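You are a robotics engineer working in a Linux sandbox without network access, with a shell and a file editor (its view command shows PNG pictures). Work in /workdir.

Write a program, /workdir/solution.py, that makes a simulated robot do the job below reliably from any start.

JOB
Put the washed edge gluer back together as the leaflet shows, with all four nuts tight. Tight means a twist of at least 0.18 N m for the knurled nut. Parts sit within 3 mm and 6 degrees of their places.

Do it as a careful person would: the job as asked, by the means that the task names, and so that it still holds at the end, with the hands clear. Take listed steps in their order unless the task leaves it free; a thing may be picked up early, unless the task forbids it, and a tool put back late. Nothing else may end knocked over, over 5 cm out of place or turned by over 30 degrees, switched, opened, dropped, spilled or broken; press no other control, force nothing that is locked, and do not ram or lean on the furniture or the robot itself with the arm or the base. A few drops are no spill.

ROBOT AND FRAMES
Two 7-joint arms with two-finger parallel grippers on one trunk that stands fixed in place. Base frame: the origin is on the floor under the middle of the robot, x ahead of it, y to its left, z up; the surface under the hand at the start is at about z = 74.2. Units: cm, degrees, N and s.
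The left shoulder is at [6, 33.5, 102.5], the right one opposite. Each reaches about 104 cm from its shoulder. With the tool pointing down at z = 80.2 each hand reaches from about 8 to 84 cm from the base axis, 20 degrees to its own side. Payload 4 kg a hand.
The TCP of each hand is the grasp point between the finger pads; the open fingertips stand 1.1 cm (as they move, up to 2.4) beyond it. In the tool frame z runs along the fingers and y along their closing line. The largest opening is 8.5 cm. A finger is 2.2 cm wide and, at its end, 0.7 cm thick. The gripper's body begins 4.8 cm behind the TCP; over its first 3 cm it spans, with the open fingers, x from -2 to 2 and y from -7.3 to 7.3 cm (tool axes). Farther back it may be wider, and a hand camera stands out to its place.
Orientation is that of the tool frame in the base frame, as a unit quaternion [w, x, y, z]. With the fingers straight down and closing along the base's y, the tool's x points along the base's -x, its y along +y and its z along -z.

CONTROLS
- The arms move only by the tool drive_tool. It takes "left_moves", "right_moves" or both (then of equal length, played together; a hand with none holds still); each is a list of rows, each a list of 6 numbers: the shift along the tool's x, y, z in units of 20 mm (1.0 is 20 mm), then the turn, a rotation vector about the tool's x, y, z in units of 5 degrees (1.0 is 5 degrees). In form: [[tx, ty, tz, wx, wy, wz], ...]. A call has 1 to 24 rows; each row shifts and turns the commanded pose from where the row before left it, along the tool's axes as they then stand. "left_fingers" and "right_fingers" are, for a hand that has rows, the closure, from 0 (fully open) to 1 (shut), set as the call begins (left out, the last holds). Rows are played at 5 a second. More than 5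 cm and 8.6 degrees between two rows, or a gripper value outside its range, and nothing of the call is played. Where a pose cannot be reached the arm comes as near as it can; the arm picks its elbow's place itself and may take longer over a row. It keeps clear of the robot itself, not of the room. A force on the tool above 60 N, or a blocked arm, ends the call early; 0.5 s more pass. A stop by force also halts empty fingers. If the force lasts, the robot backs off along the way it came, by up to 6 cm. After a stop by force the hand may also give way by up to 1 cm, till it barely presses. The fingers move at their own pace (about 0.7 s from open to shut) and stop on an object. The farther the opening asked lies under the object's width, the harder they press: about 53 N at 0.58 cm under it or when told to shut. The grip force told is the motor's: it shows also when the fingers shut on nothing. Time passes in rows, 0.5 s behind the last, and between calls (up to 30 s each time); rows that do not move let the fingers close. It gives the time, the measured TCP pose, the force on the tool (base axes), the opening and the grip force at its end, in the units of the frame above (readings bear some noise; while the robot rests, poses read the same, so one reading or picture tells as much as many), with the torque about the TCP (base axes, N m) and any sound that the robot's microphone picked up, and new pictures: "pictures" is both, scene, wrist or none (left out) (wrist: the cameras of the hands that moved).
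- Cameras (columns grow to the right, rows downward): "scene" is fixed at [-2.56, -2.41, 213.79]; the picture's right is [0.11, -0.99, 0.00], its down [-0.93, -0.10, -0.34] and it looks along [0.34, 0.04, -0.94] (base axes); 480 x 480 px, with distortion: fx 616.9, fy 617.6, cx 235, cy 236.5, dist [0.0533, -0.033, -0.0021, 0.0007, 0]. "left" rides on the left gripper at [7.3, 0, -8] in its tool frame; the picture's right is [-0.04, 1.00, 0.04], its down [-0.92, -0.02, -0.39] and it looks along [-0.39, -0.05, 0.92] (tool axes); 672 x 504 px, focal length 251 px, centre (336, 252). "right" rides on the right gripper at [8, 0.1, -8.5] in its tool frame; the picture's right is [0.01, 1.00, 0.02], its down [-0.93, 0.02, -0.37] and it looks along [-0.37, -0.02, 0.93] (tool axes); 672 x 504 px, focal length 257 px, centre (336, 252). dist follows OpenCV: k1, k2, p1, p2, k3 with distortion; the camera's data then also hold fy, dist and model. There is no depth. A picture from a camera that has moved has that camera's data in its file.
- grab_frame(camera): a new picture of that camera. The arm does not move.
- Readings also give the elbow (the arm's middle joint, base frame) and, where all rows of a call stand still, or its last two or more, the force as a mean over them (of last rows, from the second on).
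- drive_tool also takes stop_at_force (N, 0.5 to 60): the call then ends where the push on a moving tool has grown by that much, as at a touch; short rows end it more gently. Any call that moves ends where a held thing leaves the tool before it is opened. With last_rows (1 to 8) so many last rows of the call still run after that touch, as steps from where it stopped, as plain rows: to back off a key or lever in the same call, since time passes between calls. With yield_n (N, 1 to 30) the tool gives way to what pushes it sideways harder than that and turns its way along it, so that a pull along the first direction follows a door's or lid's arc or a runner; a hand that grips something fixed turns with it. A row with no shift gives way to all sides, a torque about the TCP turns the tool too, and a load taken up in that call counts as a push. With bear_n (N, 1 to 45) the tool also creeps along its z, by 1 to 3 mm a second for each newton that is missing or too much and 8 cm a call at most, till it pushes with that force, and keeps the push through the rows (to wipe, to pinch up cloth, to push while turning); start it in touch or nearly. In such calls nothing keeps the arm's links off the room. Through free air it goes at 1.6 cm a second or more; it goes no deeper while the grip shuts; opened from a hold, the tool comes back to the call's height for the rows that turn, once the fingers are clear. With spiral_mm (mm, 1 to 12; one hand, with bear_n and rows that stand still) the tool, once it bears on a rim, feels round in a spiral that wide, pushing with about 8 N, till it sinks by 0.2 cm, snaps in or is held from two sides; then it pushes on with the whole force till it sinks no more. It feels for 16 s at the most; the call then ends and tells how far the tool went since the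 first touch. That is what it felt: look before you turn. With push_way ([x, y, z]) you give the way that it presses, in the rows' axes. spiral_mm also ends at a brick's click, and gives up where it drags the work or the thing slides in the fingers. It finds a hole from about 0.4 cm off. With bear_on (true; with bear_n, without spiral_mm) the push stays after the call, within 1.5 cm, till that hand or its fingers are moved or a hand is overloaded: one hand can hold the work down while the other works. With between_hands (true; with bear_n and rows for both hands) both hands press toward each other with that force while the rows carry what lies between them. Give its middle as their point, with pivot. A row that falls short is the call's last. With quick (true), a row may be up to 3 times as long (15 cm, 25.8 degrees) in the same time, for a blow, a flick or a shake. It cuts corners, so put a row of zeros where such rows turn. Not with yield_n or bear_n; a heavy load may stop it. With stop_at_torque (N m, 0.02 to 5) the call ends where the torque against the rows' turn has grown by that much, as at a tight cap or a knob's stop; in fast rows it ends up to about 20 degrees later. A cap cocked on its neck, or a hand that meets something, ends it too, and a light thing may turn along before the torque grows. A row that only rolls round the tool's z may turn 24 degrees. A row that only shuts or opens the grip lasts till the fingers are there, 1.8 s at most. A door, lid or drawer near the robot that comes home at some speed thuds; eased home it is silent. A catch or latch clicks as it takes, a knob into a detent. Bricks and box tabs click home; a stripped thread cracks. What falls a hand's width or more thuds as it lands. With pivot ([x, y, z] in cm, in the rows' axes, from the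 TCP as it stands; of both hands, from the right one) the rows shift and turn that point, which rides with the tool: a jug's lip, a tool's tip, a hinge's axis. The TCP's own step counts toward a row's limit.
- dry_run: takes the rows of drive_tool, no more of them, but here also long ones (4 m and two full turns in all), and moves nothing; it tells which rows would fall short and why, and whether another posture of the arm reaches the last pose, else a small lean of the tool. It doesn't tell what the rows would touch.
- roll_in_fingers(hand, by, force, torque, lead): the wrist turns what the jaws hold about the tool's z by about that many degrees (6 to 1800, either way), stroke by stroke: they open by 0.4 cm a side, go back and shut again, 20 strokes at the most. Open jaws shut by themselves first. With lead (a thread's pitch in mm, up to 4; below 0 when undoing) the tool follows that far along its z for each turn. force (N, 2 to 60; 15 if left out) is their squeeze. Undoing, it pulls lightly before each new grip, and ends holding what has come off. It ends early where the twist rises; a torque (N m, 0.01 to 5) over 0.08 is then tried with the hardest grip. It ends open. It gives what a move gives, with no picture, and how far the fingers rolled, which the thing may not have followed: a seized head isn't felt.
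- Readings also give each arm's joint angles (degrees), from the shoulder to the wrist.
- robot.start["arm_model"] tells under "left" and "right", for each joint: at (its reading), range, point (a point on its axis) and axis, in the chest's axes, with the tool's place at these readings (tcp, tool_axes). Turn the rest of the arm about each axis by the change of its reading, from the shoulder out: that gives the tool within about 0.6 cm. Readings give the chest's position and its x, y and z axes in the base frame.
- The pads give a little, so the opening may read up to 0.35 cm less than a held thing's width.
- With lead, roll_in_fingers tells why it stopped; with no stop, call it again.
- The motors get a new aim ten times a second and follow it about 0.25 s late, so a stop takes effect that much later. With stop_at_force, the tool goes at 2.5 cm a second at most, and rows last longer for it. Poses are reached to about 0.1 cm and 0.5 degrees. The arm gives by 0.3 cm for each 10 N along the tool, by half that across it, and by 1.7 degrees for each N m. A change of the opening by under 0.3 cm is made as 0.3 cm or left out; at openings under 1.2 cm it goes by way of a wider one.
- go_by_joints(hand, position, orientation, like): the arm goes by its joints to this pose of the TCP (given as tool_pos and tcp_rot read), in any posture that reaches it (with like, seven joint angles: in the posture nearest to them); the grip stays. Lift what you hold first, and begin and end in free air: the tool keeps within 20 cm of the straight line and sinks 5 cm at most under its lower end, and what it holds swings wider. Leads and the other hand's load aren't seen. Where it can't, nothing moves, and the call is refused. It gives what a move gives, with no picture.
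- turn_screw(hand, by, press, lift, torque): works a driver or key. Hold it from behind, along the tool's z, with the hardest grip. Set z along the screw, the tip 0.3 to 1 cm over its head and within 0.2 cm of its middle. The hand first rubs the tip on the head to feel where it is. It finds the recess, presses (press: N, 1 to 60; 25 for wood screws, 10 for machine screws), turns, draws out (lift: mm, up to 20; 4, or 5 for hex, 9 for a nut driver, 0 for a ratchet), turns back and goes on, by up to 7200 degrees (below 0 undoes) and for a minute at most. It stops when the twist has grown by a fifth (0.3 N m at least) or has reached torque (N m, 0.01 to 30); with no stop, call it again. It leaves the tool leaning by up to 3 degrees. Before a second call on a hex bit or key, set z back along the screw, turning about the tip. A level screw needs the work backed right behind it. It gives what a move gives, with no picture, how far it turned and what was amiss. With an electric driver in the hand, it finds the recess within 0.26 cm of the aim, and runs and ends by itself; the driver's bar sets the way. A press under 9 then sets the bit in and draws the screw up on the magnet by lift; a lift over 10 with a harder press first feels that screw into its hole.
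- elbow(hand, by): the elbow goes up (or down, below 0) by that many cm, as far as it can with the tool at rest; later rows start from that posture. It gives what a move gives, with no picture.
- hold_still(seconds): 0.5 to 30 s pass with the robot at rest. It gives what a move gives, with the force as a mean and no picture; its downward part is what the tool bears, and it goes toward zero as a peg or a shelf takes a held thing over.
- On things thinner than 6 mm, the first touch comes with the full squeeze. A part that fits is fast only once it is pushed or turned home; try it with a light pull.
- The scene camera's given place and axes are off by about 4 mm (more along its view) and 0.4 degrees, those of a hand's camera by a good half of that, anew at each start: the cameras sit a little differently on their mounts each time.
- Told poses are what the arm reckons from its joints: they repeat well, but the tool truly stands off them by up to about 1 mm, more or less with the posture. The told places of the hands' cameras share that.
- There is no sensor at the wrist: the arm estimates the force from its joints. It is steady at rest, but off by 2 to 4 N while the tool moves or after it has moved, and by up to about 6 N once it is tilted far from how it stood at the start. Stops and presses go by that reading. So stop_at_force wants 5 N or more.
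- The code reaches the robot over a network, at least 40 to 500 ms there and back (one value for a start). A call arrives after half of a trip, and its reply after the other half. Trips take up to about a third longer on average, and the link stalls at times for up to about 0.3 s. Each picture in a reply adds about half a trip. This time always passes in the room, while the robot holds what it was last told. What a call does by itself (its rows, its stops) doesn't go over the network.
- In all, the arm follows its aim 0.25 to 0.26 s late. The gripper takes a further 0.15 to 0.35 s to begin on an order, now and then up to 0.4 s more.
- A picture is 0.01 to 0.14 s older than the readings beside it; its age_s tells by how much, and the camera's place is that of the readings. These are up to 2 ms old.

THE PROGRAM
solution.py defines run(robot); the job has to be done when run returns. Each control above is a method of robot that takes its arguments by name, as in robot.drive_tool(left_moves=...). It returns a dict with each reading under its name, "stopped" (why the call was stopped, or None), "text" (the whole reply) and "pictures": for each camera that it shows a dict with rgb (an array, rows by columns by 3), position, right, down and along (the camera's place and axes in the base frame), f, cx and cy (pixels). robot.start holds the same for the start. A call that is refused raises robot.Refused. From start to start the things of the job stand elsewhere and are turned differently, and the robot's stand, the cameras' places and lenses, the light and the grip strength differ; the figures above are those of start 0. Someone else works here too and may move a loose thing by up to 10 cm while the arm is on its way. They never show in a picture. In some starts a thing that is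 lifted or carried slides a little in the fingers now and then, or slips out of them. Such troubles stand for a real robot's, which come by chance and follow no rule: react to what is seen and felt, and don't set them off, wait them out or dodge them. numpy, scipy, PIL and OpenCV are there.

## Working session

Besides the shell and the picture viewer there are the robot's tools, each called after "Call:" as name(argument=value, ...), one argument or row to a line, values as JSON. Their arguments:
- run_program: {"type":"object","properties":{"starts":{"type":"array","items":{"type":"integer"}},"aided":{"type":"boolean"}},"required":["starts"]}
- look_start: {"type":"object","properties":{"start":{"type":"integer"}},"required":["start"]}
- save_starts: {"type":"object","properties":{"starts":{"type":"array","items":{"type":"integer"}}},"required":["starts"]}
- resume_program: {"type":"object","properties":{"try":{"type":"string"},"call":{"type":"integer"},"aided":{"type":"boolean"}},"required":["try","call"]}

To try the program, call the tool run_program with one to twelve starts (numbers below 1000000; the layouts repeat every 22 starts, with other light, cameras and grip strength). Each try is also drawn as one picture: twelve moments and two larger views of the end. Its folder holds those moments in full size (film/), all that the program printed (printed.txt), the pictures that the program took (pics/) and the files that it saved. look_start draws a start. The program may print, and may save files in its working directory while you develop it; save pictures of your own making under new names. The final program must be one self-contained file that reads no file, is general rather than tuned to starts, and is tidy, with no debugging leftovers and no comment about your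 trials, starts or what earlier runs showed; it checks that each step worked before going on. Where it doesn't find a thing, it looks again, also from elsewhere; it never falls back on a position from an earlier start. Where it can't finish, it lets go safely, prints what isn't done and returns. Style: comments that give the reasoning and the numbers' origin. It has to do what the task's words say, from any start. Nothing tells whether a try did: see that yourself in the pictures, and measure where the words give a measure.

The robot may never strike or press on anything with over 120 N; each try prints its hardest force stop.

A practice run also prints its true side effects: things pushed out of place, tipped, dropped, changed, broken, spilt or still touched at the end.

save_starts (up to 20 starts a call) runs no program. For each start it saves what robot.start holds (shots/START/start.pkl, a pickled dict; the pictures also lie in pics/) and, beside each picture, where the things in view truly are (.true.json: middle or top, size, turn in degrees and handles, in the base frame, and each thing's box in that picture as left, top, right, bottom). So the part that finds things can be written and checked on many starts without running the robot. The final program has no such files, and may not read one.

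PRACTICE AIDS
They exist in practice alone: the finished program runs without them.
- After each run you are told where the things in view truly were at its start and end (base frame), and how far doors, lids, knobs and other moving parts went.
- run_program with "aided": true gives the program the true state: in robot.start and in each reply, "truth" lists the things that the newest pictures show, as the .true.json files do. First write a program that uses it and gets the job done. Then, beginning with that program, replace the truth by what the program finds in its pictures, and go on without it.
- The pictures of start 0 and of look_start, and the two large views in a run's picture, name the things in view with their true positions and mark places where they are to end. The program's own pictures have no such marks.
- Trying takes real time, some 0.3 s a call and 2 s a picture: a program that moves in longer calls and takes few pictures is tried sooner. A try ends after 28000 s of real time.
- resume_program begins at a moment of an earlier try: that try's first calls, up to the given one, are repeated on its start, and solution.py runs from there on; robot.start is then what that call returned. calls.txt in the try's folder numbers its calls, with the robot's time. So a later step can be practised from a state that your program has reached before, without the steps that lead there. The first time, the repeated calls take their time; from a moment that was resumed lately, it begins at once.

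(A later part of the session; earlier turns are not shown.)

```bash
cd /workdir && cat src/80_job.py src/90_run.py
```

```text
# ----------------------------------------------------------------------------------------------
# The job
# ----------------------------------------------------------------------------------------------
class Job:
    TRIES = 20  # for each part; standing up a fallen one takes up to four of them

    def __init__(self, robot):
        self.robot, self.world = robot, World()
        self.arms = [Arm(robot, "left"), Arm(robot, "right")]
        self.surveys = 0
        self.held = None  # the transfer that is under way

    # Moving about and looking

    @property
    def high(self):
        """Height for travel: a part that hangs 5 cm under the TCP still clears a bottle."""
        return self.world.bench + 26

    def park(self, arm):
        rest = tool_down((31, arm.outermost * arm.side, self.high + 3), 0)
        return gap(arm.tool, rest)[0] < 5 or arm.travel(rest, self.high)

    def go(self, arm, tool):
        other = self.arms[arm is self.arms[0]]
        if not self.park(other):
            raise Trouble(other.reading["stopped"])
        # A part is carried no higher than need be: the farther it falls, the farther it bounces.
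        height = carrying_height(self.world, self.held, tool, self.high) if self.held else self.high
        log(" carry", height - self.world.bench) if self.held else None
        if not arm.travel(tool, height):
            raise Trouble(arm.reading["stopped"])

    def view_from(self, arm, tool):
        self.go(arm, tool)
        return arm.look()

    def survey(self):
        """Pictures of the whole bench, each time from somewhat other places; the obstacles are mapped anew."""
        world, views = self.world, []
        shift = 3 * np.sin(2.0 * self.surveys)
        self.surveys += 1
        for arm in self.arms[::-1]:
            for x, y, lean in ((48, 38, 0), (64, 36, 10), (63, 12, 10), (47, 12, 0), (31, 12, 0), (31, 39, 0)):
                place = x + shift, arm.side * (y - abs(shift)), self.high + 3
                views.append(self.view_from(arm, tool_down(place, 0, lean)))
            if arm.camera.bench is None:
                arm.camera.bench = bench_colour(views[-6:], world.bench)
        world.find_frame(views)
        for arm in self.arms:
            views += self.frame_views(arm)
        if not world.kinds:
            self.calibrate(views)
            world.find_parts(world.parts, views, *AREA, any_face=False)
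        world.find_cradle(views)
        world.relief = Relief(views, (*AREA[0], world.bench), (*AREA[1], world.bench + 22), world.things())
        for arm in self.arms:
            # The camera swings 10.4 cm round the tool.
            arm.outermost = min(39, world.relief.sides[arm.side] - 11)
        log("sides", str(world.relief.sides))
        return views

    def frame_views(self, arm):
        """Three close pictures of the gluer from different sides."""
        centre, views = self.world.frame[:3, 3], []
        for side, lean in ((110, -10), (0, 10), (-110, -10)):
            side += heading(centre - arm.joints.shoulder)
            tool = arm.nearest(tool_down(centre + 19 * Z - turn(side * Z) @ (2 * X), side, lean))
            if views:
                arm.swing(tool)
            else:
                self.go(arm, tool)
            views.append(arm.look())
        return views

    def calibrate(self, views):
        world = self.world
        frames, scales = zip(*(calibrate(arm.camera, [view for view in views if view.camera is arm.camera],
                                         world.frame, world.scale) for arm in self.arms))
        world.frame = pose(np.mean(frames, axis=0)[:3, 3], turn(heading(frames[0][:3, 0]) * Z))
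        world.scale, world.bench = np.mean(scales), world.frame[2, 3]
        world.kinds = make_kinds(world.scale)
        world.parts = [Part(kind) for kind in world.kinds for _ in kind.seats]
        log("frame", world.frame, [str(round(s, 4)) for s in scales])

    def views_over(self, point):
        """Three pictures from above of all that lies within 20 cm of the point."""
        arm = arm_for(self.arms, point)
        x, y = np.clip(point[:2], (34, -33), (66, 38))
        return [self.view_from(arm, tool_down((x + ahead, y + aside, self.high + 2), 0, lean))
                for ahead, aside, lean in ((1, 8, 0), (-11, 0, 12), (-1, -8, 0))]

    def views_round(self, point):
        """Pictures of the point from three sides, from as near as there is room for the hand."""
        arm, things, views = arm_for(self.arms, point), self.world.things(), []
        arm.set_fingers(OPEN)
        for side in (0, 120, 240):
            tools = (arm.nearest(tool_down(point + height * Z + turn((side + more) * Z) @ (4 * X), side + more))
                     for height in (9, 14, 19, 24) for more in (0, -30, 30))
            roomy = (tool for tool in tools if pose_cost(self.world, arm, raised(tool, -2), OPEN, 2, things) < 20)
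            views += [self.view_from(arm, tool) for tool in itertools.islice(roomy, 1)]
        return views

    def sightings(self, part):
        """Where the part may be, with the pictures that say so: near where it was lost, then over the whole bench."""
        world, last_seen = self.world, [] if part.last_seen is None else [part.last_seen]
        for near in [where[:2, 3] for where in last_seen] + [None]:
            views, area = (self.survey(), AREA) if near is None else (self.views_over(near), (near - 22, near + 22))
            world.find_parts([part], views, *area, any_face=True)
            lying, part.pose = part.pose, None
            yield lying, views
            if near is not None and np.linalg.norm(near - world.frame[:2, 3]) < 25:
                views += self.frame_views(arm_for(self.arms, world.frame[:3, 3]))
            yield world.find_tumbled(part, views, *area, last_seen), views

    def look_for(self, part):
        for guess, views in self.sightings(part):
            part.pose = None if guess is None else self.inspect(part, guess, views)
            if part.pose is not None:
                return
        raise Trouble(f"the {part.kind.name} is not in sight")

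    def inspect(self, part, guess, views):
        """Looks from close by to see how the part lies. Gives its pose, or None if it is something else."""
        world, kind, point = self.world, part.kind, guess[:3, 3]
        views, others = self.views_round(point) + nearest_views(views, point, 2), world.things()
        where = way_round(kind, guess, views, others, kind.look_alikes())
        if likeness(kind.shape, where, views, others) < 0.85:
            guess = world.find_tumbled(part, views, point[:2] - 8, point[:2] + 8, [where])
            where = way_round(kind, where if guess is None else guess, views, others, kind.look_alikes())
        log("inspect", kind.name, likeness(kind.shape, where, views, others), where, "vs truth", versus(kind, where), show=(kind.shape, where, views[0], others))
        if likeness(kind.shape, where, views, others) > SURE - 0.05 and evidence(kind.shape, where, views, others) > 0:
            return world.settled(kind, where)
        return None

    # Taking a part and putting it down

    def grip(self, transfer):
        """Looks at the part from close by and shuts the fingers on it."""
        arm, part, kind = transfer.arm, transfer.part, transfer.part.kind
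        arm.set_fingers(transfer.width + TAKE_GAP)
        views = [self.view_from(arm, backed(transfer.start @ transfer.hold, LOOK_RISE))]
        others = self.world.things(but=part)
        score, where = locate(kind.shape, transfer.start, views, [1.3, 1.3, 0, 0, 0, 0 if kind.screws else 8], others)
        log("take", kind.name, arm.hand, "moved", gap(where, transfer.start), "like", likeness(kind.shape, where, views, others), "vs truth", versus(kind, where), show=(kind.shape, where, views[0]))
        part.lose(where)
        # One slanting picture tells less than those from all round did.
        slanting = transfer.seat is None and angle_between((where @ transfer.hold)[:3, 2], -Z) > 30
        if slanting and gap(where, transfer.start)[0] < 0.5:
            score, where = score + 0.15, transfer.start
        if score < SURE - 0.1:
            raise Trouble(f"the {kind.name} is no longer where it was")
        if transfer.seat is not None and len(kind.symmetries) == 1:
            if gap(where, way_round(kind, where, views, others, [0 * Z, 180 * Z], [0.2, 0.2, 0, 0, 0, 1]))[1] > 90:
                raise Trouble(f"the {kind.name} lies the other way round")
        grip = where @ transfer.hold
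        arm.move((backed(grip, 5), SLOW))
        arm.move((backed(grip, 4), FEEL), (grip, FEEL), stop_at_force=TOUCH)
        log(" down", (arm.tool - grip)[:3, 3])
        if gap(arm.tool, grip)[0] > 0.25:
            self.world.snags.append(grip)
            raise Trouble(f"the fingers did not get round the {kind.name}")
        arm.set_fingers(0)
        transfer.hold = inverse(where) @ arm.tool
        log(" width", arm.width, transfer.width, arm.reading[f"{arm.hand}_gripper_force"])
        seen = where if transfer.seat is None else self.held_pose(transfer, arm.look(), [4, 0, 0, 0, 0, 0])
        if abs(arm.width - transfer.width) > 0.35 or seen is None or gap(seen, where)[0] > 0.5:
            self.let_go(transfer)
            raise Trouble(f"the fingers missed the {kind.name}")

    def lift(self, transfer, height=LOOK_RISE):
        """Lifts the gripped part. One that has caught on something is let go, not torn loose."""
        arm, self.held = transfer.arm, transfer
        grip = arm.tool
        if not arm.move((arm.nearest(raised(grip, height)), FEEL), stop_at_force=TUG):
            log(" lift", arm.reading["stopped"], arm.reading[f"{arm.hand}_wrist_force"])
            if self.still_holds():
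                arm.move((grip, FEEL), stop_at_force=TUG)
                self.let_go(transfer)
            raise Trouble(f"the {transfer.part.kind.name} did not come up")
        log(" lifted", arm.reading[f"{arm.hand}_wrist_force"])

    def still_holds(self):
        """Whether a part is still between the fingers, which shut fully once it has slipped out."""
        if self.held:
            arm, part = self.held.arm, self.held.part
            arm.drive(np.zeros((3, 6)))
            if arm.width < 0.5:
                part.lose(arm.tool @ inverse(self.held.hold))
                self.held = None
        return self.held is not None

    @staticmethod
    def held_pose(transfer, view, spread):
        """The pose of the part between the fingers, or None if it is not there."""
        arm, shape = transfer.arm, transfer.part.kind.shape
        expected, pads, found = arm.tool @ inverse(transfer.hold), arm.tool @ pose(1.5 * Z), []
        # One picture tells depth poorly, so a shift in it is read as a slide along the fingers,
        # which a touch makes good anyway, unless a slide across them fits clearly better.
        tight, loose = [0.02, 0.04, 0.1, 0.2, 0.4, 0.4], [0.2, 0.05, 0.2, 0.3, 3, 0.5]
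        for wide, narrow, doubt in ((0, tight, 0), ([0, 0, spread[2], 0, 0, 0], tight, 0.05), (spread, loose, 0.15)):
            where = fit(shape, search(shape, expected, [view], wide, axes=pads), [view], narrow, axes=pads)
            found.append((edge_support(shape, where, [view]) - doubt, where))
        where = best(found)[1]
        log(" held", ["kept", "SUNK", "SLID"][int(np.argmax([f[0] for f in found]))], (inverse(pads) @ where @ inverse(expected) @ pads)[:3, 3], gap(where, expected)[1], [f[0] for f in found], "like", likeness(shape, where, [view]), "w", arm.width - transfer.width, "vs truth", versus(transfer.part.kind, where), show=(shape, where, view))
        return where if abs(arm.width - transfer.width) < 0.35 and likeness(shape, where, [view]) > 0.4 else None

    def set_down(self, transfer):
        """Lowers the held part onto the bench and lets go."""
        arm, tool = transfer.arm, transfer.goal @ transfer.hold
        self.go(arm, raised(tool, LOOK_RISE))
        arm.move((raised(tool, 0.5), FEEL), (raised(tool, -1.2), CREEP), stop_at_force=TOUCH)
        self.let_go(transfer)

    def let_go(self, transfer):
        arm = transfer.arm
        arm.set_fingers(max(arm.width, transfer.width) + RELEASE_GAP)
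        transfer.part.lose(arm.tool @ inverse(transfer.hold))
        self.held = None
        arm.move((backed(arm.tool, 3), FEEL), (arm.nearest(raised(backed(arm.tool, 3), LOOK_RISE - 3)), 2 * SLOW))

    def free_hands(self):
        """After trouble: sets down on bare bench what is still held, and lifts the hands."""
        if self.still_holds():
            world, transfer, arm, part = self.world, self.held, self.held.arm, self.held.part
            if arm.tool[2, 3] < self.high - 12:
                self.lift(transfer)
            places = [place @ part.kind.rests()[0] for place in world.bare_places(part)] + [transfer.start]
            goal = cheapest_way(world, part, arm, places, transfer.hold, transfer.width + RELEASE_GAP, LOOK_RISE)[1]
            transfer.goal = transfer.start if goal is None else goal
            self.set_down(transfer)
        for arm in self.arms:
            arm.rise(self.high)

    # Fitting a part

    def aim(self, transfer):
        """The tool's pose that seats the held part. One picture gives both part and frame, so its errors cancel."""
        arm, kind, view = transfer.arm, transfer.part.kind, transfer.arm.look()
        # The flat pads leave the part free only to slide between them and to turn about their normal.
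        held = self.held_pose(transfer, view, [1.2, 0, 1.0, 0, 18, 0])
        if held is None or kind.screws and angle_between(held[:3, 2], -arm.tool[:3, 2]) > 5:
            raise Trouble(f"the {kind.name} has slipped")
        transfer.hold = inverse(held) @ arm.tool
        frame = self.world.frame_as_seen([view], [(kind.shape, held)])
        if frame is None:
            self.free_hands()
            self.survey()
            raise Trouble("the gluer has been moved")
        return frame @ transfer.seat @ transfer.hold

    def seat(self, transfer):
        """Brings the held part into its seat; a nut is screwed on."""
        arm, kind = transfer.arm, transfer.part.kind
        enter = self.start_thread if kind.screws else self.lower
        self.go(arm, raised(transfer.goal @ transfer.hold, kind.hover))
        for _ in range(3):
            home = self.aim(transfer)
            # The hand halts just short: the next move starts from the measured pose and makes good what this missed.
            approach = (raised(home, kind.hover - 0.5), FEEL), (raised(home, kind.entry + 0.8), FEEL)
            if arm.move(*approach, stop_at_force=TOUCH) and enter(arm, home, kind.entry):
                if kind.screws:
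                    self.screw_on(transfer, home)
                return
            self.lift(transfer, kind.hover - (arm.tool - home)[2, 3])
        raise Trouble(f"the {kind.name} does not go into its seat")

    @staticmethod
    def lower(arm, home, entry):
        """Lowers the held part by feel, slowest where it enters and where it lands. Tells whether it got home."""
        arm.move((raised(home, entry + 0.3), FEEL), (raised(home, max(entry - 1.5, 0.4)), CREEP),
                 (raised(home, 0.4), FEEL), (raised(home, -0.3), CREEP), stop_at_force=TOUCH)
        log(" seated", (arm.tool - home)[:3, 3], arm.reading[f"{arm.hand}_wrist_force"])
        if 0.35 < (arm.tool - home)[2, 3] < entry + 0.5:
            arm.feel_in()
            log(" FELT", (arm.tool - home)[:3, 3], arm.reading[f"{arm.hand}_wrist_force"])
        # Sideways the arm gives and the holes have play, by less than 0.5 cm in all.
        return (arm.tool - home)[2, 3] < 0.35 and np.linalg.norm((arm.tool - home)[:2, 3]) < 0.5

    @staticmethod
    def start_thread(arm, home, entry):
        """Starts the held nut on its stud with a light push and a turn. Tells whether a light pull finds it caught."""
        # The thread draws the nut in by 2 mm as it catches; a hand that stopped at the touch would pluck it off again.
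        pressed = raised(home, entry - 0.4)
        arm.move((raised(home, entry + 0.3), FEEL), (pressed, FEEL), (pressed @ spun(FIRST_TURN * Z), FEEL))
        started = arm.tool
        # The first of this rise takes the push off, and the last 3.5 mm pull with 11 N.
        arm.move((raised(started, (started - pressed)[2, 3] + 0.35), FEEL))
        log(" thread", (started - pressed)[:3, 3], "rose", (arm.tool - started)[2, 3], arm.reading[f"{arm.hand}_wrist_force"])
        return (arm.tool - started)[2, 3] < 0.17 and arm.move((raised(arm.tool, -0.4), FEEL))

    def screw_on(self, transfer, home):
        """Runs the nut down and tightens it."""
        arm, stops, snug = transfer.arm, 0, False
        # The thread is 6 to 7 turns long. The last twist is twice the 0.18 N m asked for, since the
        # torque reading is off by up to 0.15 N m; slick pads may slip short of that, so three stops do as well.
        for _ in range(14):
            arm.reading = self.robot.roll_in_fingers(hand=arm.hand, lead=THREAD_PITCH * self.world.scale,
                                                     by=90 if snug else 540, torque=0.38 if snug else 0.25)
            log(" roll", (arm.tool - home)[:3, 3], arm.reading["fingers rolled"], snug, str(arm.reading["stopped"])[:130])
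            why = arm.reading["stopped"] or ""
            stops += "twist" in why
            if "twist" in why and (snug or stops == 3):
                return
            if "nothing" in why:
                break
            snug = "twist" in why
            # The hand creeps as it rolls, so the open fingers are set back onto the stud's axis, deep round the nut.
            on_axis = tool_down(home[:3, 3] + (0.05 if snug else 0.15) * Z, heading(arm.tool[:3, 0]))
            arm.move((on_axis, CREEP), stop_at_force=TOUCH)
        self.let_go(transfer)
        raise Trouble("a nut did not come tight")

    def check(self, transfer):
        """Counts the part as fitted only if pictures show it in its seat."""
        world, arm, part, kind = self.world, transfer.arm, transfer.part, transfer.part.kind
        views = [arm.look()]
        arm.move((arm.nearest(raised(arm.tool @ pose(-12 * X), self.high - arm.tool[2, 3])), FAST))
        views.append(arm.look())
        for closer in (False, True):
            views += self.frame_views(arm) if closer else []
            frame = world.frame_as_seen(views)
            if frame is None:
                views, frame = nearest_views(self.survey(), world.frame[:3, 3], 6), world.frame
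            home, others = frame @ transfer.seat, [(frame_shape(world.scale), frame)] + world.fitted(frame)
            where = fit(kind.shape, home, views, kind.free([0.3, 0.3, 0.3, 3, 3, 3]), (8, 6, 4, 3, 2, 2), others, home)
            # A slim part's turn about its length is hard to see, so the corners stand in for the angle.
            corners = np.linalg.norm(apply(where - home, kind.shape.points), axis=1).max()
            log(" check", "AGAIN" if closer else "", (inverse(frame) @ where - transfer.seat)[:3, 3], corners, likeness(kind.shape, where, views, others), "vs truth", versus(kind, where), show=(kind.shape, where, views[0], others))
            if gap(where, home)[0] < 0.27 and corners < 0.5 and likeness(kind.shape, where, views, others) > 0.55:
                part.seat = transfer.seat
                return
        score, where = locate(kind.shape, where, views, kind.free([1.5, 1.5, 1.5, 10, 10, 10]), others, home)
        part.pose = where if score > SURE else None
        raise Trouble(f"the {kind.name} does not sit right")

    def fit_part(self, part):
        """One try at the part. Tells whether it is fitted now, and not only laid ready for that."""
        checkpoint(self)
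        if part.pose is None:
            self.look_for(part)
        transfer = next_transfer(self.world, self.arms, part)
        log("plan", part.kind.name, transfer.cost, transfer.arm.hand, transfer.hold, "" if transfer.seat is not None else ["DETOUR", transfer.goal])
        self.grip(transfer)
        if transfer.threaded:
            self.screw_on(transfer, raised(transfer.arm.tool, (transfer.goal - transfer.start)[2, 3]))
        else:
            self.lift(transfer)
            if transfer.seat is None:
                self.set_down(transfer)
                return False
            self.seat(transfer)
        self.let_go(transfer)
        self.check(transfer)
        return True

    def persist(self, step, tries):
        """Repeats a step, each time with free hands, till it tells that it has worked."""
        for _ in range(tries):
            try:
                self.free_hands()
                if step():
                    return True
            except (Trouble, self.robot.Refused) as trouble:
                print(f"Trouble: {trouble}")
                log("TROUBLE", trouble)
        return False

    def assemble(self):
        """Fits the parts in the leaflet's order, up to the first one that cannot be fitted."""
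        if self.persist(self.survey, 3):
            for part in self.world.parts:
                if not self.persist(functools.partial(self.fit_part, part), self.TRIES):
                    return

    def finish(self):
        """Lets go of what is still held, clears the hands and tells what is left undone."""
        if not self.persist(lambda: True, 3) and self.still_holds():
            # With no way to a bare spot, the part goes straight down till it rests on something.
            self.held.arm.move((raised(self.held.arm.tool, -30), FEEL), stop_at_force=TOUCH)
            self.let_go(self.held)
        for arm in self.arms:
            self.persist(functools.partial(self.park, arm), 2)
        missing = [part.kind.name for part in self.world.parts if part.seat is None]
        if not self.world.parts:
            print("Not done: the gluer was not found, so nothing is fitted.")
        elif missing:
            print(f"Not done: still to be fitted are {', '.join(missing)}.")
        else:
            print("The gluer is put together and its four nuts are tight.")


def run(robot):
    job = Job(robot)
    try:
        job.assemble()
    finally:
        job.finish()
```

```bash
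cd /workdir && cat src/60_world.py src/70_plan.py
```

```text
# ----------------------------------------------------------------------------------------------
# What is known of the bench
# ----------------------------------------------------------------------------------------------
AREA = (16, -62), (90, 62)  # all of the bench that the arms reach
SURE = 0.66  # likeness: parts score 0.7 to 1, look-alikes seldom more than 0.6


def best(found):
    """The entry with the highest first item."""
    return max(found, key=lambda entry: entry[0])


def recognise(kind, guess, views, others, yaws=(0, 180)):
    """The likeness and pose of a lying part within 1.2 cm of the guess."""
    found = []
    for yaw in yaws:
        axes = pose(guess[:3, 3], turn(heading(guess[:3, 0]) * Z))
        # A roller may lie on its rest or lean on it; all else lies flat.
        wide = [1.2, 1.2, 1.2, 0, 12, 25] if kind.rolls else [1.2, 1.2, 0, 0, 0, 90]
        start = search(kind.shape, moved(axes, np.r_[0, 0, 0, yaw * Z]) @ guess, views, wide, others, axes)
        axes = pose(start[:3, 3], turn(heading(start[:3, 0]) * Z))
        where = fit(kind.shape, start, views, [1, 1, 0.5, 0, 5 * kind.rolls, 6], (4, 3, 2, 2), others, axes)
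        # The bench's height is known better than a few pictures tell a part's.
        if not kind.rolls and abs((where - start)[2, 3]) < 0.5:
            where = fit(kind.shape, start, views, [1, 1, 0, 0, 0, 6], (4, 3, 2, 2), others, axes)
        found.append((likeness(kind.shape, where, views, others), where))
    return best(found)


def locate(shape, guess, views, spread, others, axes=None):
    """The likeness and pose of the better of two fits: from the guess, and from a search round it."""
    starts = guess, search(shape, guess, views, spread, others, axes)
    fits = [fit(shape, start, views, spread, others=others, axes=axes) for start in starts]
    return best([(likeness(shape, where, views, others), where) for where in fits])


def way_round(kind, guess, views, others, turns, spread=(0.5, 0.5, 0.5, 5, 5, 5)):
    """Of the given turns of a part, the one that explains most edges: holes, grooves, lips and collars decide."""
    found, colour = [], None if kind.rolls else kind.shape.paints[0][0]
    for vector in turns:
        start = guess @ spun(vector)
        where = fit(kind.shape, start, views, kind.free(spread), others=others, axes=start)
        found.append((evidence(kind.shape, where, views, others, colour), where))
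    log(" way_round", [int(f[0]) for f in found])
    return best(found)[1]


class World:
    def __init__(self):
        self.frame, self.scale, self.bench, self.relief = None, 0.96, 74.2, None
        self.kinds, self.parts, self.random = [], [], np.random.default_rng(0)
        self.cradles = []  # (shape, pose) of the roller rest, once it is seen
        self.snags = []  # tool poses that the fingers could not get down to

    def place_of(self, part):
        return part.pose if part.seat is None else self.frame @ part.seat

    def things(self, but=None):
        """(shape, pose) of each thing whose place is known."""
        parts = [(part.kind.shape, self.place_of(part)) for part in self.parts if part is not but]
        known = [(shape, where) for shape, where in parts if where is not None]
        return [(frame_shape(self.scale), self.frame), *self.cradles, *known]

    def fitted(self, frame):
        return [(part.kind.shape, frame @ part.seat) for part in self.parts if part.seat is not None]

    def free_seats(self, kind):
        taken = [part.seat[:3, 3] for part in self.parts if part.kind is kind and part.seat is not None]
        free = [seat for seat in kind.seats if all(np.linalg.norm(seat - other) > 1 for other in taken)]
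        return [self.frame @ pose(seat) for seat in free]

    def bare_places(self, part):
        """Some poses just over the bench with room for the part, within both arms' reach if there are such."""
        radius = np.linalg.norm(part.kind.shape.points, axis=1).max() + 2
        spots = np.array(self.relief.bare_spots(radius)).reshape(-1, 3)
        for shape, where in self.things(but=part):
            spots = spots[shape.distance(apply(inverse(where), spots)) > radius]
        spots = sorted(spots, key=lambda spot: np.hypot(spot[0] - 42, 1.5 * spot[1]))[:20]
        # They differ from call to call, so a place that led nowhere is not chosen again and again.
        return np.array([pose(spot + 0.4 * Z, turn(self.random.uniform(0, 360) * Z)) for spot in 2 * spots])

    def find_frame(self, views):
        shape, found = frame_shape(self.scale), [(0, None)]
        for guess in Plan(views, (22, -35), (85, 35)).matches(shape, pose(self.bench * Z), 2):
            near = nearest_views(views, guess[:3, 3], 5)
            # From above the plate looks much the same every way round; the edges decide.
            for yaw in range(0, 360, 90):
                where = search(shape, guess @ spun(yaw * Z), near, [2.5, 2.5, 0.5, 0, 0, 8])
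                where = fit(shape, where, near, [2, 2, 2, 0, 0, 5], (8, 6, 4, 3, 2), self.fitted(where))
                found.append((edge_support(shape, where, near, self.fitted(where)), where))
        support, where = best(found)
        log("find_frame", sorted([round(f[0], 2) for f in found]))
        if support < 0.3:
            raise Trouble("the gluer's frame is not in sight")
        self.frame = where

    def frame_as_seen(self, views, others=()):
        """The frame's exact pose in these pictures, or None if it no longer stands where it stood."""
        shape, others = frame_shape(self.scale), self.fitted(self.frame) + list(others)
        frame = fit(shape, self.frame, views, [1, 1, 0.3, 0, 0, 3], (8, 6, 4, 3, 2, 2), others)
        log(" frame", (frame - self.frame)[:3, 3], gap(frame, self.frame)[1], edge_support(shape, frame, views, others), show=(shape, frame, views[0], others))
        if edge_support(shape, frame, views, others) < 0.42:
            return None
        self.frame = raised(frame, self.bench - frame[2, 3])
        return frame

    def find_cradle(self, views):
        shape, found, self.cradles = cradle_shape(self.scale), [(0, None)], []
        for guess in Plan(views, *AREA).matches(shape, pose((self.bench + 1.76 * self.scale) * Z), 3):
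            near, others = nearest_views(views, guess[:3, 3], 4), self.things()
            for yaw, flip in itertools.product((0, 90), (0, 180)):
                where = search(shape, guess @ spun(yaw * Z) @ spun(flip * X), near, [2.5, 2.5, 0, 0, 0, 20], others)
                where = fit(shape, where, near, [1, 1, 0.2, 2, 2, 5], others=others)
                found.append((likeness(shape, where, near, others), where))
        score, where = best(found)
        log("cradle", sorted([round(float(f[0]), 2) for f in found])[-4:], where)
        self.cradles = [(shape, where)] if score > SURE - 0.1 else []

    def find_parts(self, parts, views, low, high, any_face):
        """Gives each of the parts the pose at which it is seen lying in the area, if it is."""
        plan, found, others = Plan(views, low, high), [], self.things()
        for kind in dict.fromkeys(part.kind for part in parts):
            for rest in kind.rests()[:None if any_face else 1]:
                for guess in plan.matches(kind.shape, raised(rest, self.bench + 0.5 * kind.rolls), len(kind.seats) + 6):
                    found.append((*recognise(kind, guess, nearest_views(views, guess[:3, 3], 4), others), kind))
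        # The best matches come first, and no two parts can be in one place.
        for score, where, kind in sorted(found, key=lambda entry: -entry[0]):
            part = next((part for part in parts if part.kind is kind and part.pose is None), None)
            placed = [other for other in self.parts if other.pose is not None]
            if part and score > SURE and not any(other.kind.contains(other.pose, where[:3, 3]) for other in placed):
                part.pose = where
                log("found", kind.name, score, where, "vs truth", versus(kind, where))

    def find_tumbled(self, part, views, low, high, guesses):
        """The likeliest pose of a part that may lean on something, or lie on the gluer."""
        shape, found, others = part.kind.shape, [(0, None)], self.things(but=part)
        space = np.r_[low, self.bench], np.r_[high, self.bench + 13]
        for guess in guesses + tumbled_matches(shape, views, *space, others):
            near = nearest_views(views, guess[:3, 3], 6)
            beside = [thing for thing in others if gap(thing[1], guess)[0] < 22]
            where = search(shape, guess, near, [0.5, 0.5, 0.8, 15, 15, 10], beside)
            where = fit(shape, where, near, [1, 1, 1, 10, 10, 10], others=beside)
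            # Edges count for more here: a turned shape fits into many a patch of its colour.
            found.append((likeness(shape, where, near, beside) * edge_support(shape, where, near, beside), where))
        log("tumbled", sorted([round(f[0], 2) for f in found])[-6:], best(found)[1], "vs truth", best(found)[1] is not None and versus(part.kind, best(found)[1]))
        return best(found)[1]

    def settled(self, kind, where):
        """The pose made exactly flat, if the part lies on the bench with one of its faces."""
        for rest, way in itertools.product(kind.rests(), kind.ways(where)):
            up = way[:3, :3] @ rest[2, :3]
            if not kind.rolls and angle_between(up, Z) < 8 and abs(way[2, 3] - self.bench - rest[2, 3]) < 0.17:
                return pose([*way[:2, 3], self.bench + rest[2, 3]], turn(turn_between(up, Z)) @ way[:3, :3])
        return where


# ----------------------------------------------------------------------------------------------
# Choosing the arm and the grip
# ----------------------------------------------------------------------------------------------
LOOK_RISE = 8  # from this far over its grip the hand camera sees a whole part, past the fingertips
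TAKE_GAP, RELEASE_GAP = 1.4, 0.7  # how much wider than the part the fingers open
FIRST_TURN = 100  # degrees that a nut is turned before the fingers first open; its thread holds from about 25 on
DETOUR, HOPELESS = 50, 500  # costs: of setting a part down on the way, and of a plan not worth trying


@dataclasses.dataclass(eq=False)
class Transfer:
    """One way to take a part and put it somewhere."""

    cost: float
    part: Part
    arm: Arm
    hold: np.ndarray  # the tool's pose in the part's axes
    width: float
    start: np.ndarray
    goal: np.ndarray
    seat: np.ndarray  # the goal in the frame's axes, or None if the goal is on the bench

    @property
    def threaded(self):
        """Whether this is a nut that is on its stud already."""
        kind = self.part.kind
        return kind.screws and self.seat is not None and gap(self.start, self.goal)[0] < kind.entry + 0.3


def pose_cost(world, arm, tool, width, rise, obstacles, limit=np.inf, roll=0):
    """How awkward a tool pose is: one for each degree of lean, much more for coming near anything."""
    lean, stretch = angle_between(tool[:3, 2], -Z), arm.joints.stretch(raised(tool, rise))
    cost = lean + 2 * max(stretch - 68, 0) + 0.3 * max(-arm.side * tool[1, 3], 0)
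    cost += sum(100 for snag in world.snags if gap(snag, tool)[0] < 3 and abs(snag[:3, 1] @ tool[:3, 1]) > 0.9)
    cost += sum(200 for barred in arm.barred if np.less(gap(barred, tool), (15, 30)).all())
    # The wrist has to stay ahead of the trunk, and farther across than 20 cm the other arm is parked.
    wrist = apply(tool, arm.joints.wrist)
    cost += 10 * (max(23 - wrist[0], 0) + max(-20 - arm.side * wrist[1], 0))
    if cost > limit or lean > 60 or arm.side * tool[1, 3] < -20 or stretch > arm.joints.LONGEST:
        return np.inf
    hand = gripper_shape(round(min(width, OPEN), 1), True)
    points = apply(tool, hand.points)
    # A wall stands nearly 3 cm off the bench's edge.
    walled = world.relief.walls[world.relief.cells(points - 2 * arm.side * Y)]
    cost += 0.2 * world.relief.covers(points).sum() + 5 * walled.sum() + 1000 * max(world.bench - points[:, 2].min(), 0)
    for shape, where in obstacles:
        if cost < limit and np.linalg.norm((where - tool)[:2, 3]) < 25 + lean / 3:
            clear = min(shape.distance(apply(inverse(where), points)).min(),
                        hand.distance(apply(inverse(tool) @ where, shape.points)).min())
            cost += 500 * max(-clear, 0) + 20 * max(0.6 - clear, 0)
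    joints = arm.joints.solve(tool, roll_margin=12 + roll) if cost < limit else None
    if joints is None:
        return np.inf
    # Where the wrist is straight, or has to pass through that, a small move of the tool whirls the forearm round.
    return cost + max(abs(joints[4]) - 70, 0) + 3 * max(20 - joints[5], 0) + (joints[6] / 100) ** 2


def carrying_height(world, transfer, goal, highest):
    """The lowest height at which hand and part swing to the goal 1.5 cm over everything."""
    arm, part = transfer.arm, transfer.part
    load = apply(inverse(transfer.hold), part.kind.shape.points)
    points = np.vstack([load, gripper_shape(round(arm.width, 1), True).points])[::3]
    # It is never lower than the gluer, since the map misses clear glass.
    for height in np.arange(world.bench + OVER_ALL * world.scale - (load @ arm.tool[2, :3]).min(), highest, 3):
        ends = arm.aloft(arm.tool, height), arm.aloft(goal, height)
        joints = [arm.joints.solve(end) for end in ends]
        if all(angles is not None for angles in joints):
            swing = [arm.joints.forward(angles)[0] for angles in np.linspace(*joints, 30)]
            way = [*np.linspace(arm.tool, ends[0], 4), *swing, *np.linspace(ends[1], goal, 4)][1:-1]
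            swept = np.vstack([apply(raised(tool, -1.5), points) for tool in way])
            if not world.relief.covers(swept).any() and all(shape.distance(apply(inverse(where), swept)).min() > 0
                                                            for shape, where in world.things(but=part)):
                return height
    return highest


def cheapest_way(world, part, arm, places, hold, width, rise, limit=HOPELESS, roll=0):
    """(cost, pose) of the least awkward way round for the held part at one of the places, with room to roll."""
    obstacles, found = world.things(but=part), (np.inf, None)
    ways = np.concatenate([part.kind.ways(place) for place in places])
    for way in ways[np.argsort((ways @ hold)[:, 2, 2].round(3), kind="stable")]:
        cost = pose_cost(world, arm, way @ hold, width, rise, obstacles, limit, roll)
        if cost < limit:
            # A small gain is not worth the search.
            found, limit = (cost, way), 0.9 * cost - 3
    return found


def best_transfer(world, arms, part, starts, goals, to_seat, limit=HOPELESS):
    """The least awkward way to bring the part from a start to a goal; its cost is infinite if there is none."""
    kind, found = part.kind, Transfer(np.inf, *[None] * 7)
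    # A nut is screwed on by the wrist's roll, so the tool has to stand along its axis.
    leans = [0] if kind.screws else [0, -12, 12, -24, 24]
    holds = kind.holds(leans) if to_seat or kind.rolls else kind.all_round_holds()
    for (hold, width), arm in itertools.product(holds, arms):
        # The camera sees little of a part that sits between close fingers, or behind them; a shallow grip is weak.
        aside, _, beyond = inverse(hold)[:3, 3]
        cost = 15 * (width < 2) + 15 * max(-aside - 2, 0) + 2 * abs(aside) + 20 * max(beyond - finger_tip(width), 0)
        taking, way = cheapest_way(world, part, arm, starts, hold, width + TAKE_GAP, LOOK_RISE, limit - cost)
        if way is not None:
            cost += taking
            putting, goal = cheapest_way(world, part, arm, goals, hold, width + RELEASE_GAP, kind.hover, limit - cost,
                                         FIRST_TURN * (kind.screws and to_seat))
            if goal is not None:
                seat = inverse(world.frame) @ goal if to_seat else None
                found = Transfer(cost + putting, part, arm, hold, width, way, goal, seat)
                limit = 0.95 * found.cost - 2
    return found


def next_transfer(world, arms, part):
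    """Straight to a seat if that goes well; else onto bare bench, upright or a quarter turn nearer to it."""
    kind, seats = part.kind, world.free_seats(part.kind)
    seats = [seat for seat in seats if gap(seat, part.pose)[0] < 2] or seats
    found = best_transfer(world, arms, part, [part.pose], seats, True)
    if found.cost > DETOUR and len(world.bare_places(part)):
        places = [list(world.bare_places(part) @ rest) for rest in kind.rests()]
        lowest, onward = found.cost, best_transfer(world, arms, part, places[0], seats, True).cost
        for goals in sorted(places, key=lambda goals: kind.turns_from_upright(goals[0])):
            # A quarter turn costs some 120, most of it lean, and one more detour.
            turns = kind.turns_from_upright(goals[0])
            later = onward + DETOUR + (120 + DETOUR) * turns
            if 0 < turns == kind.turns_from_upright(part.pose) and later < lowest:
                # If the part can only be moved, then to a place where it can be turned.
                nearer = [place for same in places for place in same if kind.turns_from_upright(place) == turns - 1]
                turning = best_transfer(world, [arm_for(arms, part.pose[:3, 3])], part, goals, nearer, False)
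                goals = [turning.start] if turning.cost < np.inf else goals
            first = best_transfer(world, arms, part, [part.pose], goals, False, min(lowest - later, HOPELESS))
            if first.cost + later < lowest:
                found, lowest = first, first.cost + later
    if found.cost == np.inf:
        raise Trouble(f"no arm can bring the {kind.name} to its seat")
    return found
```

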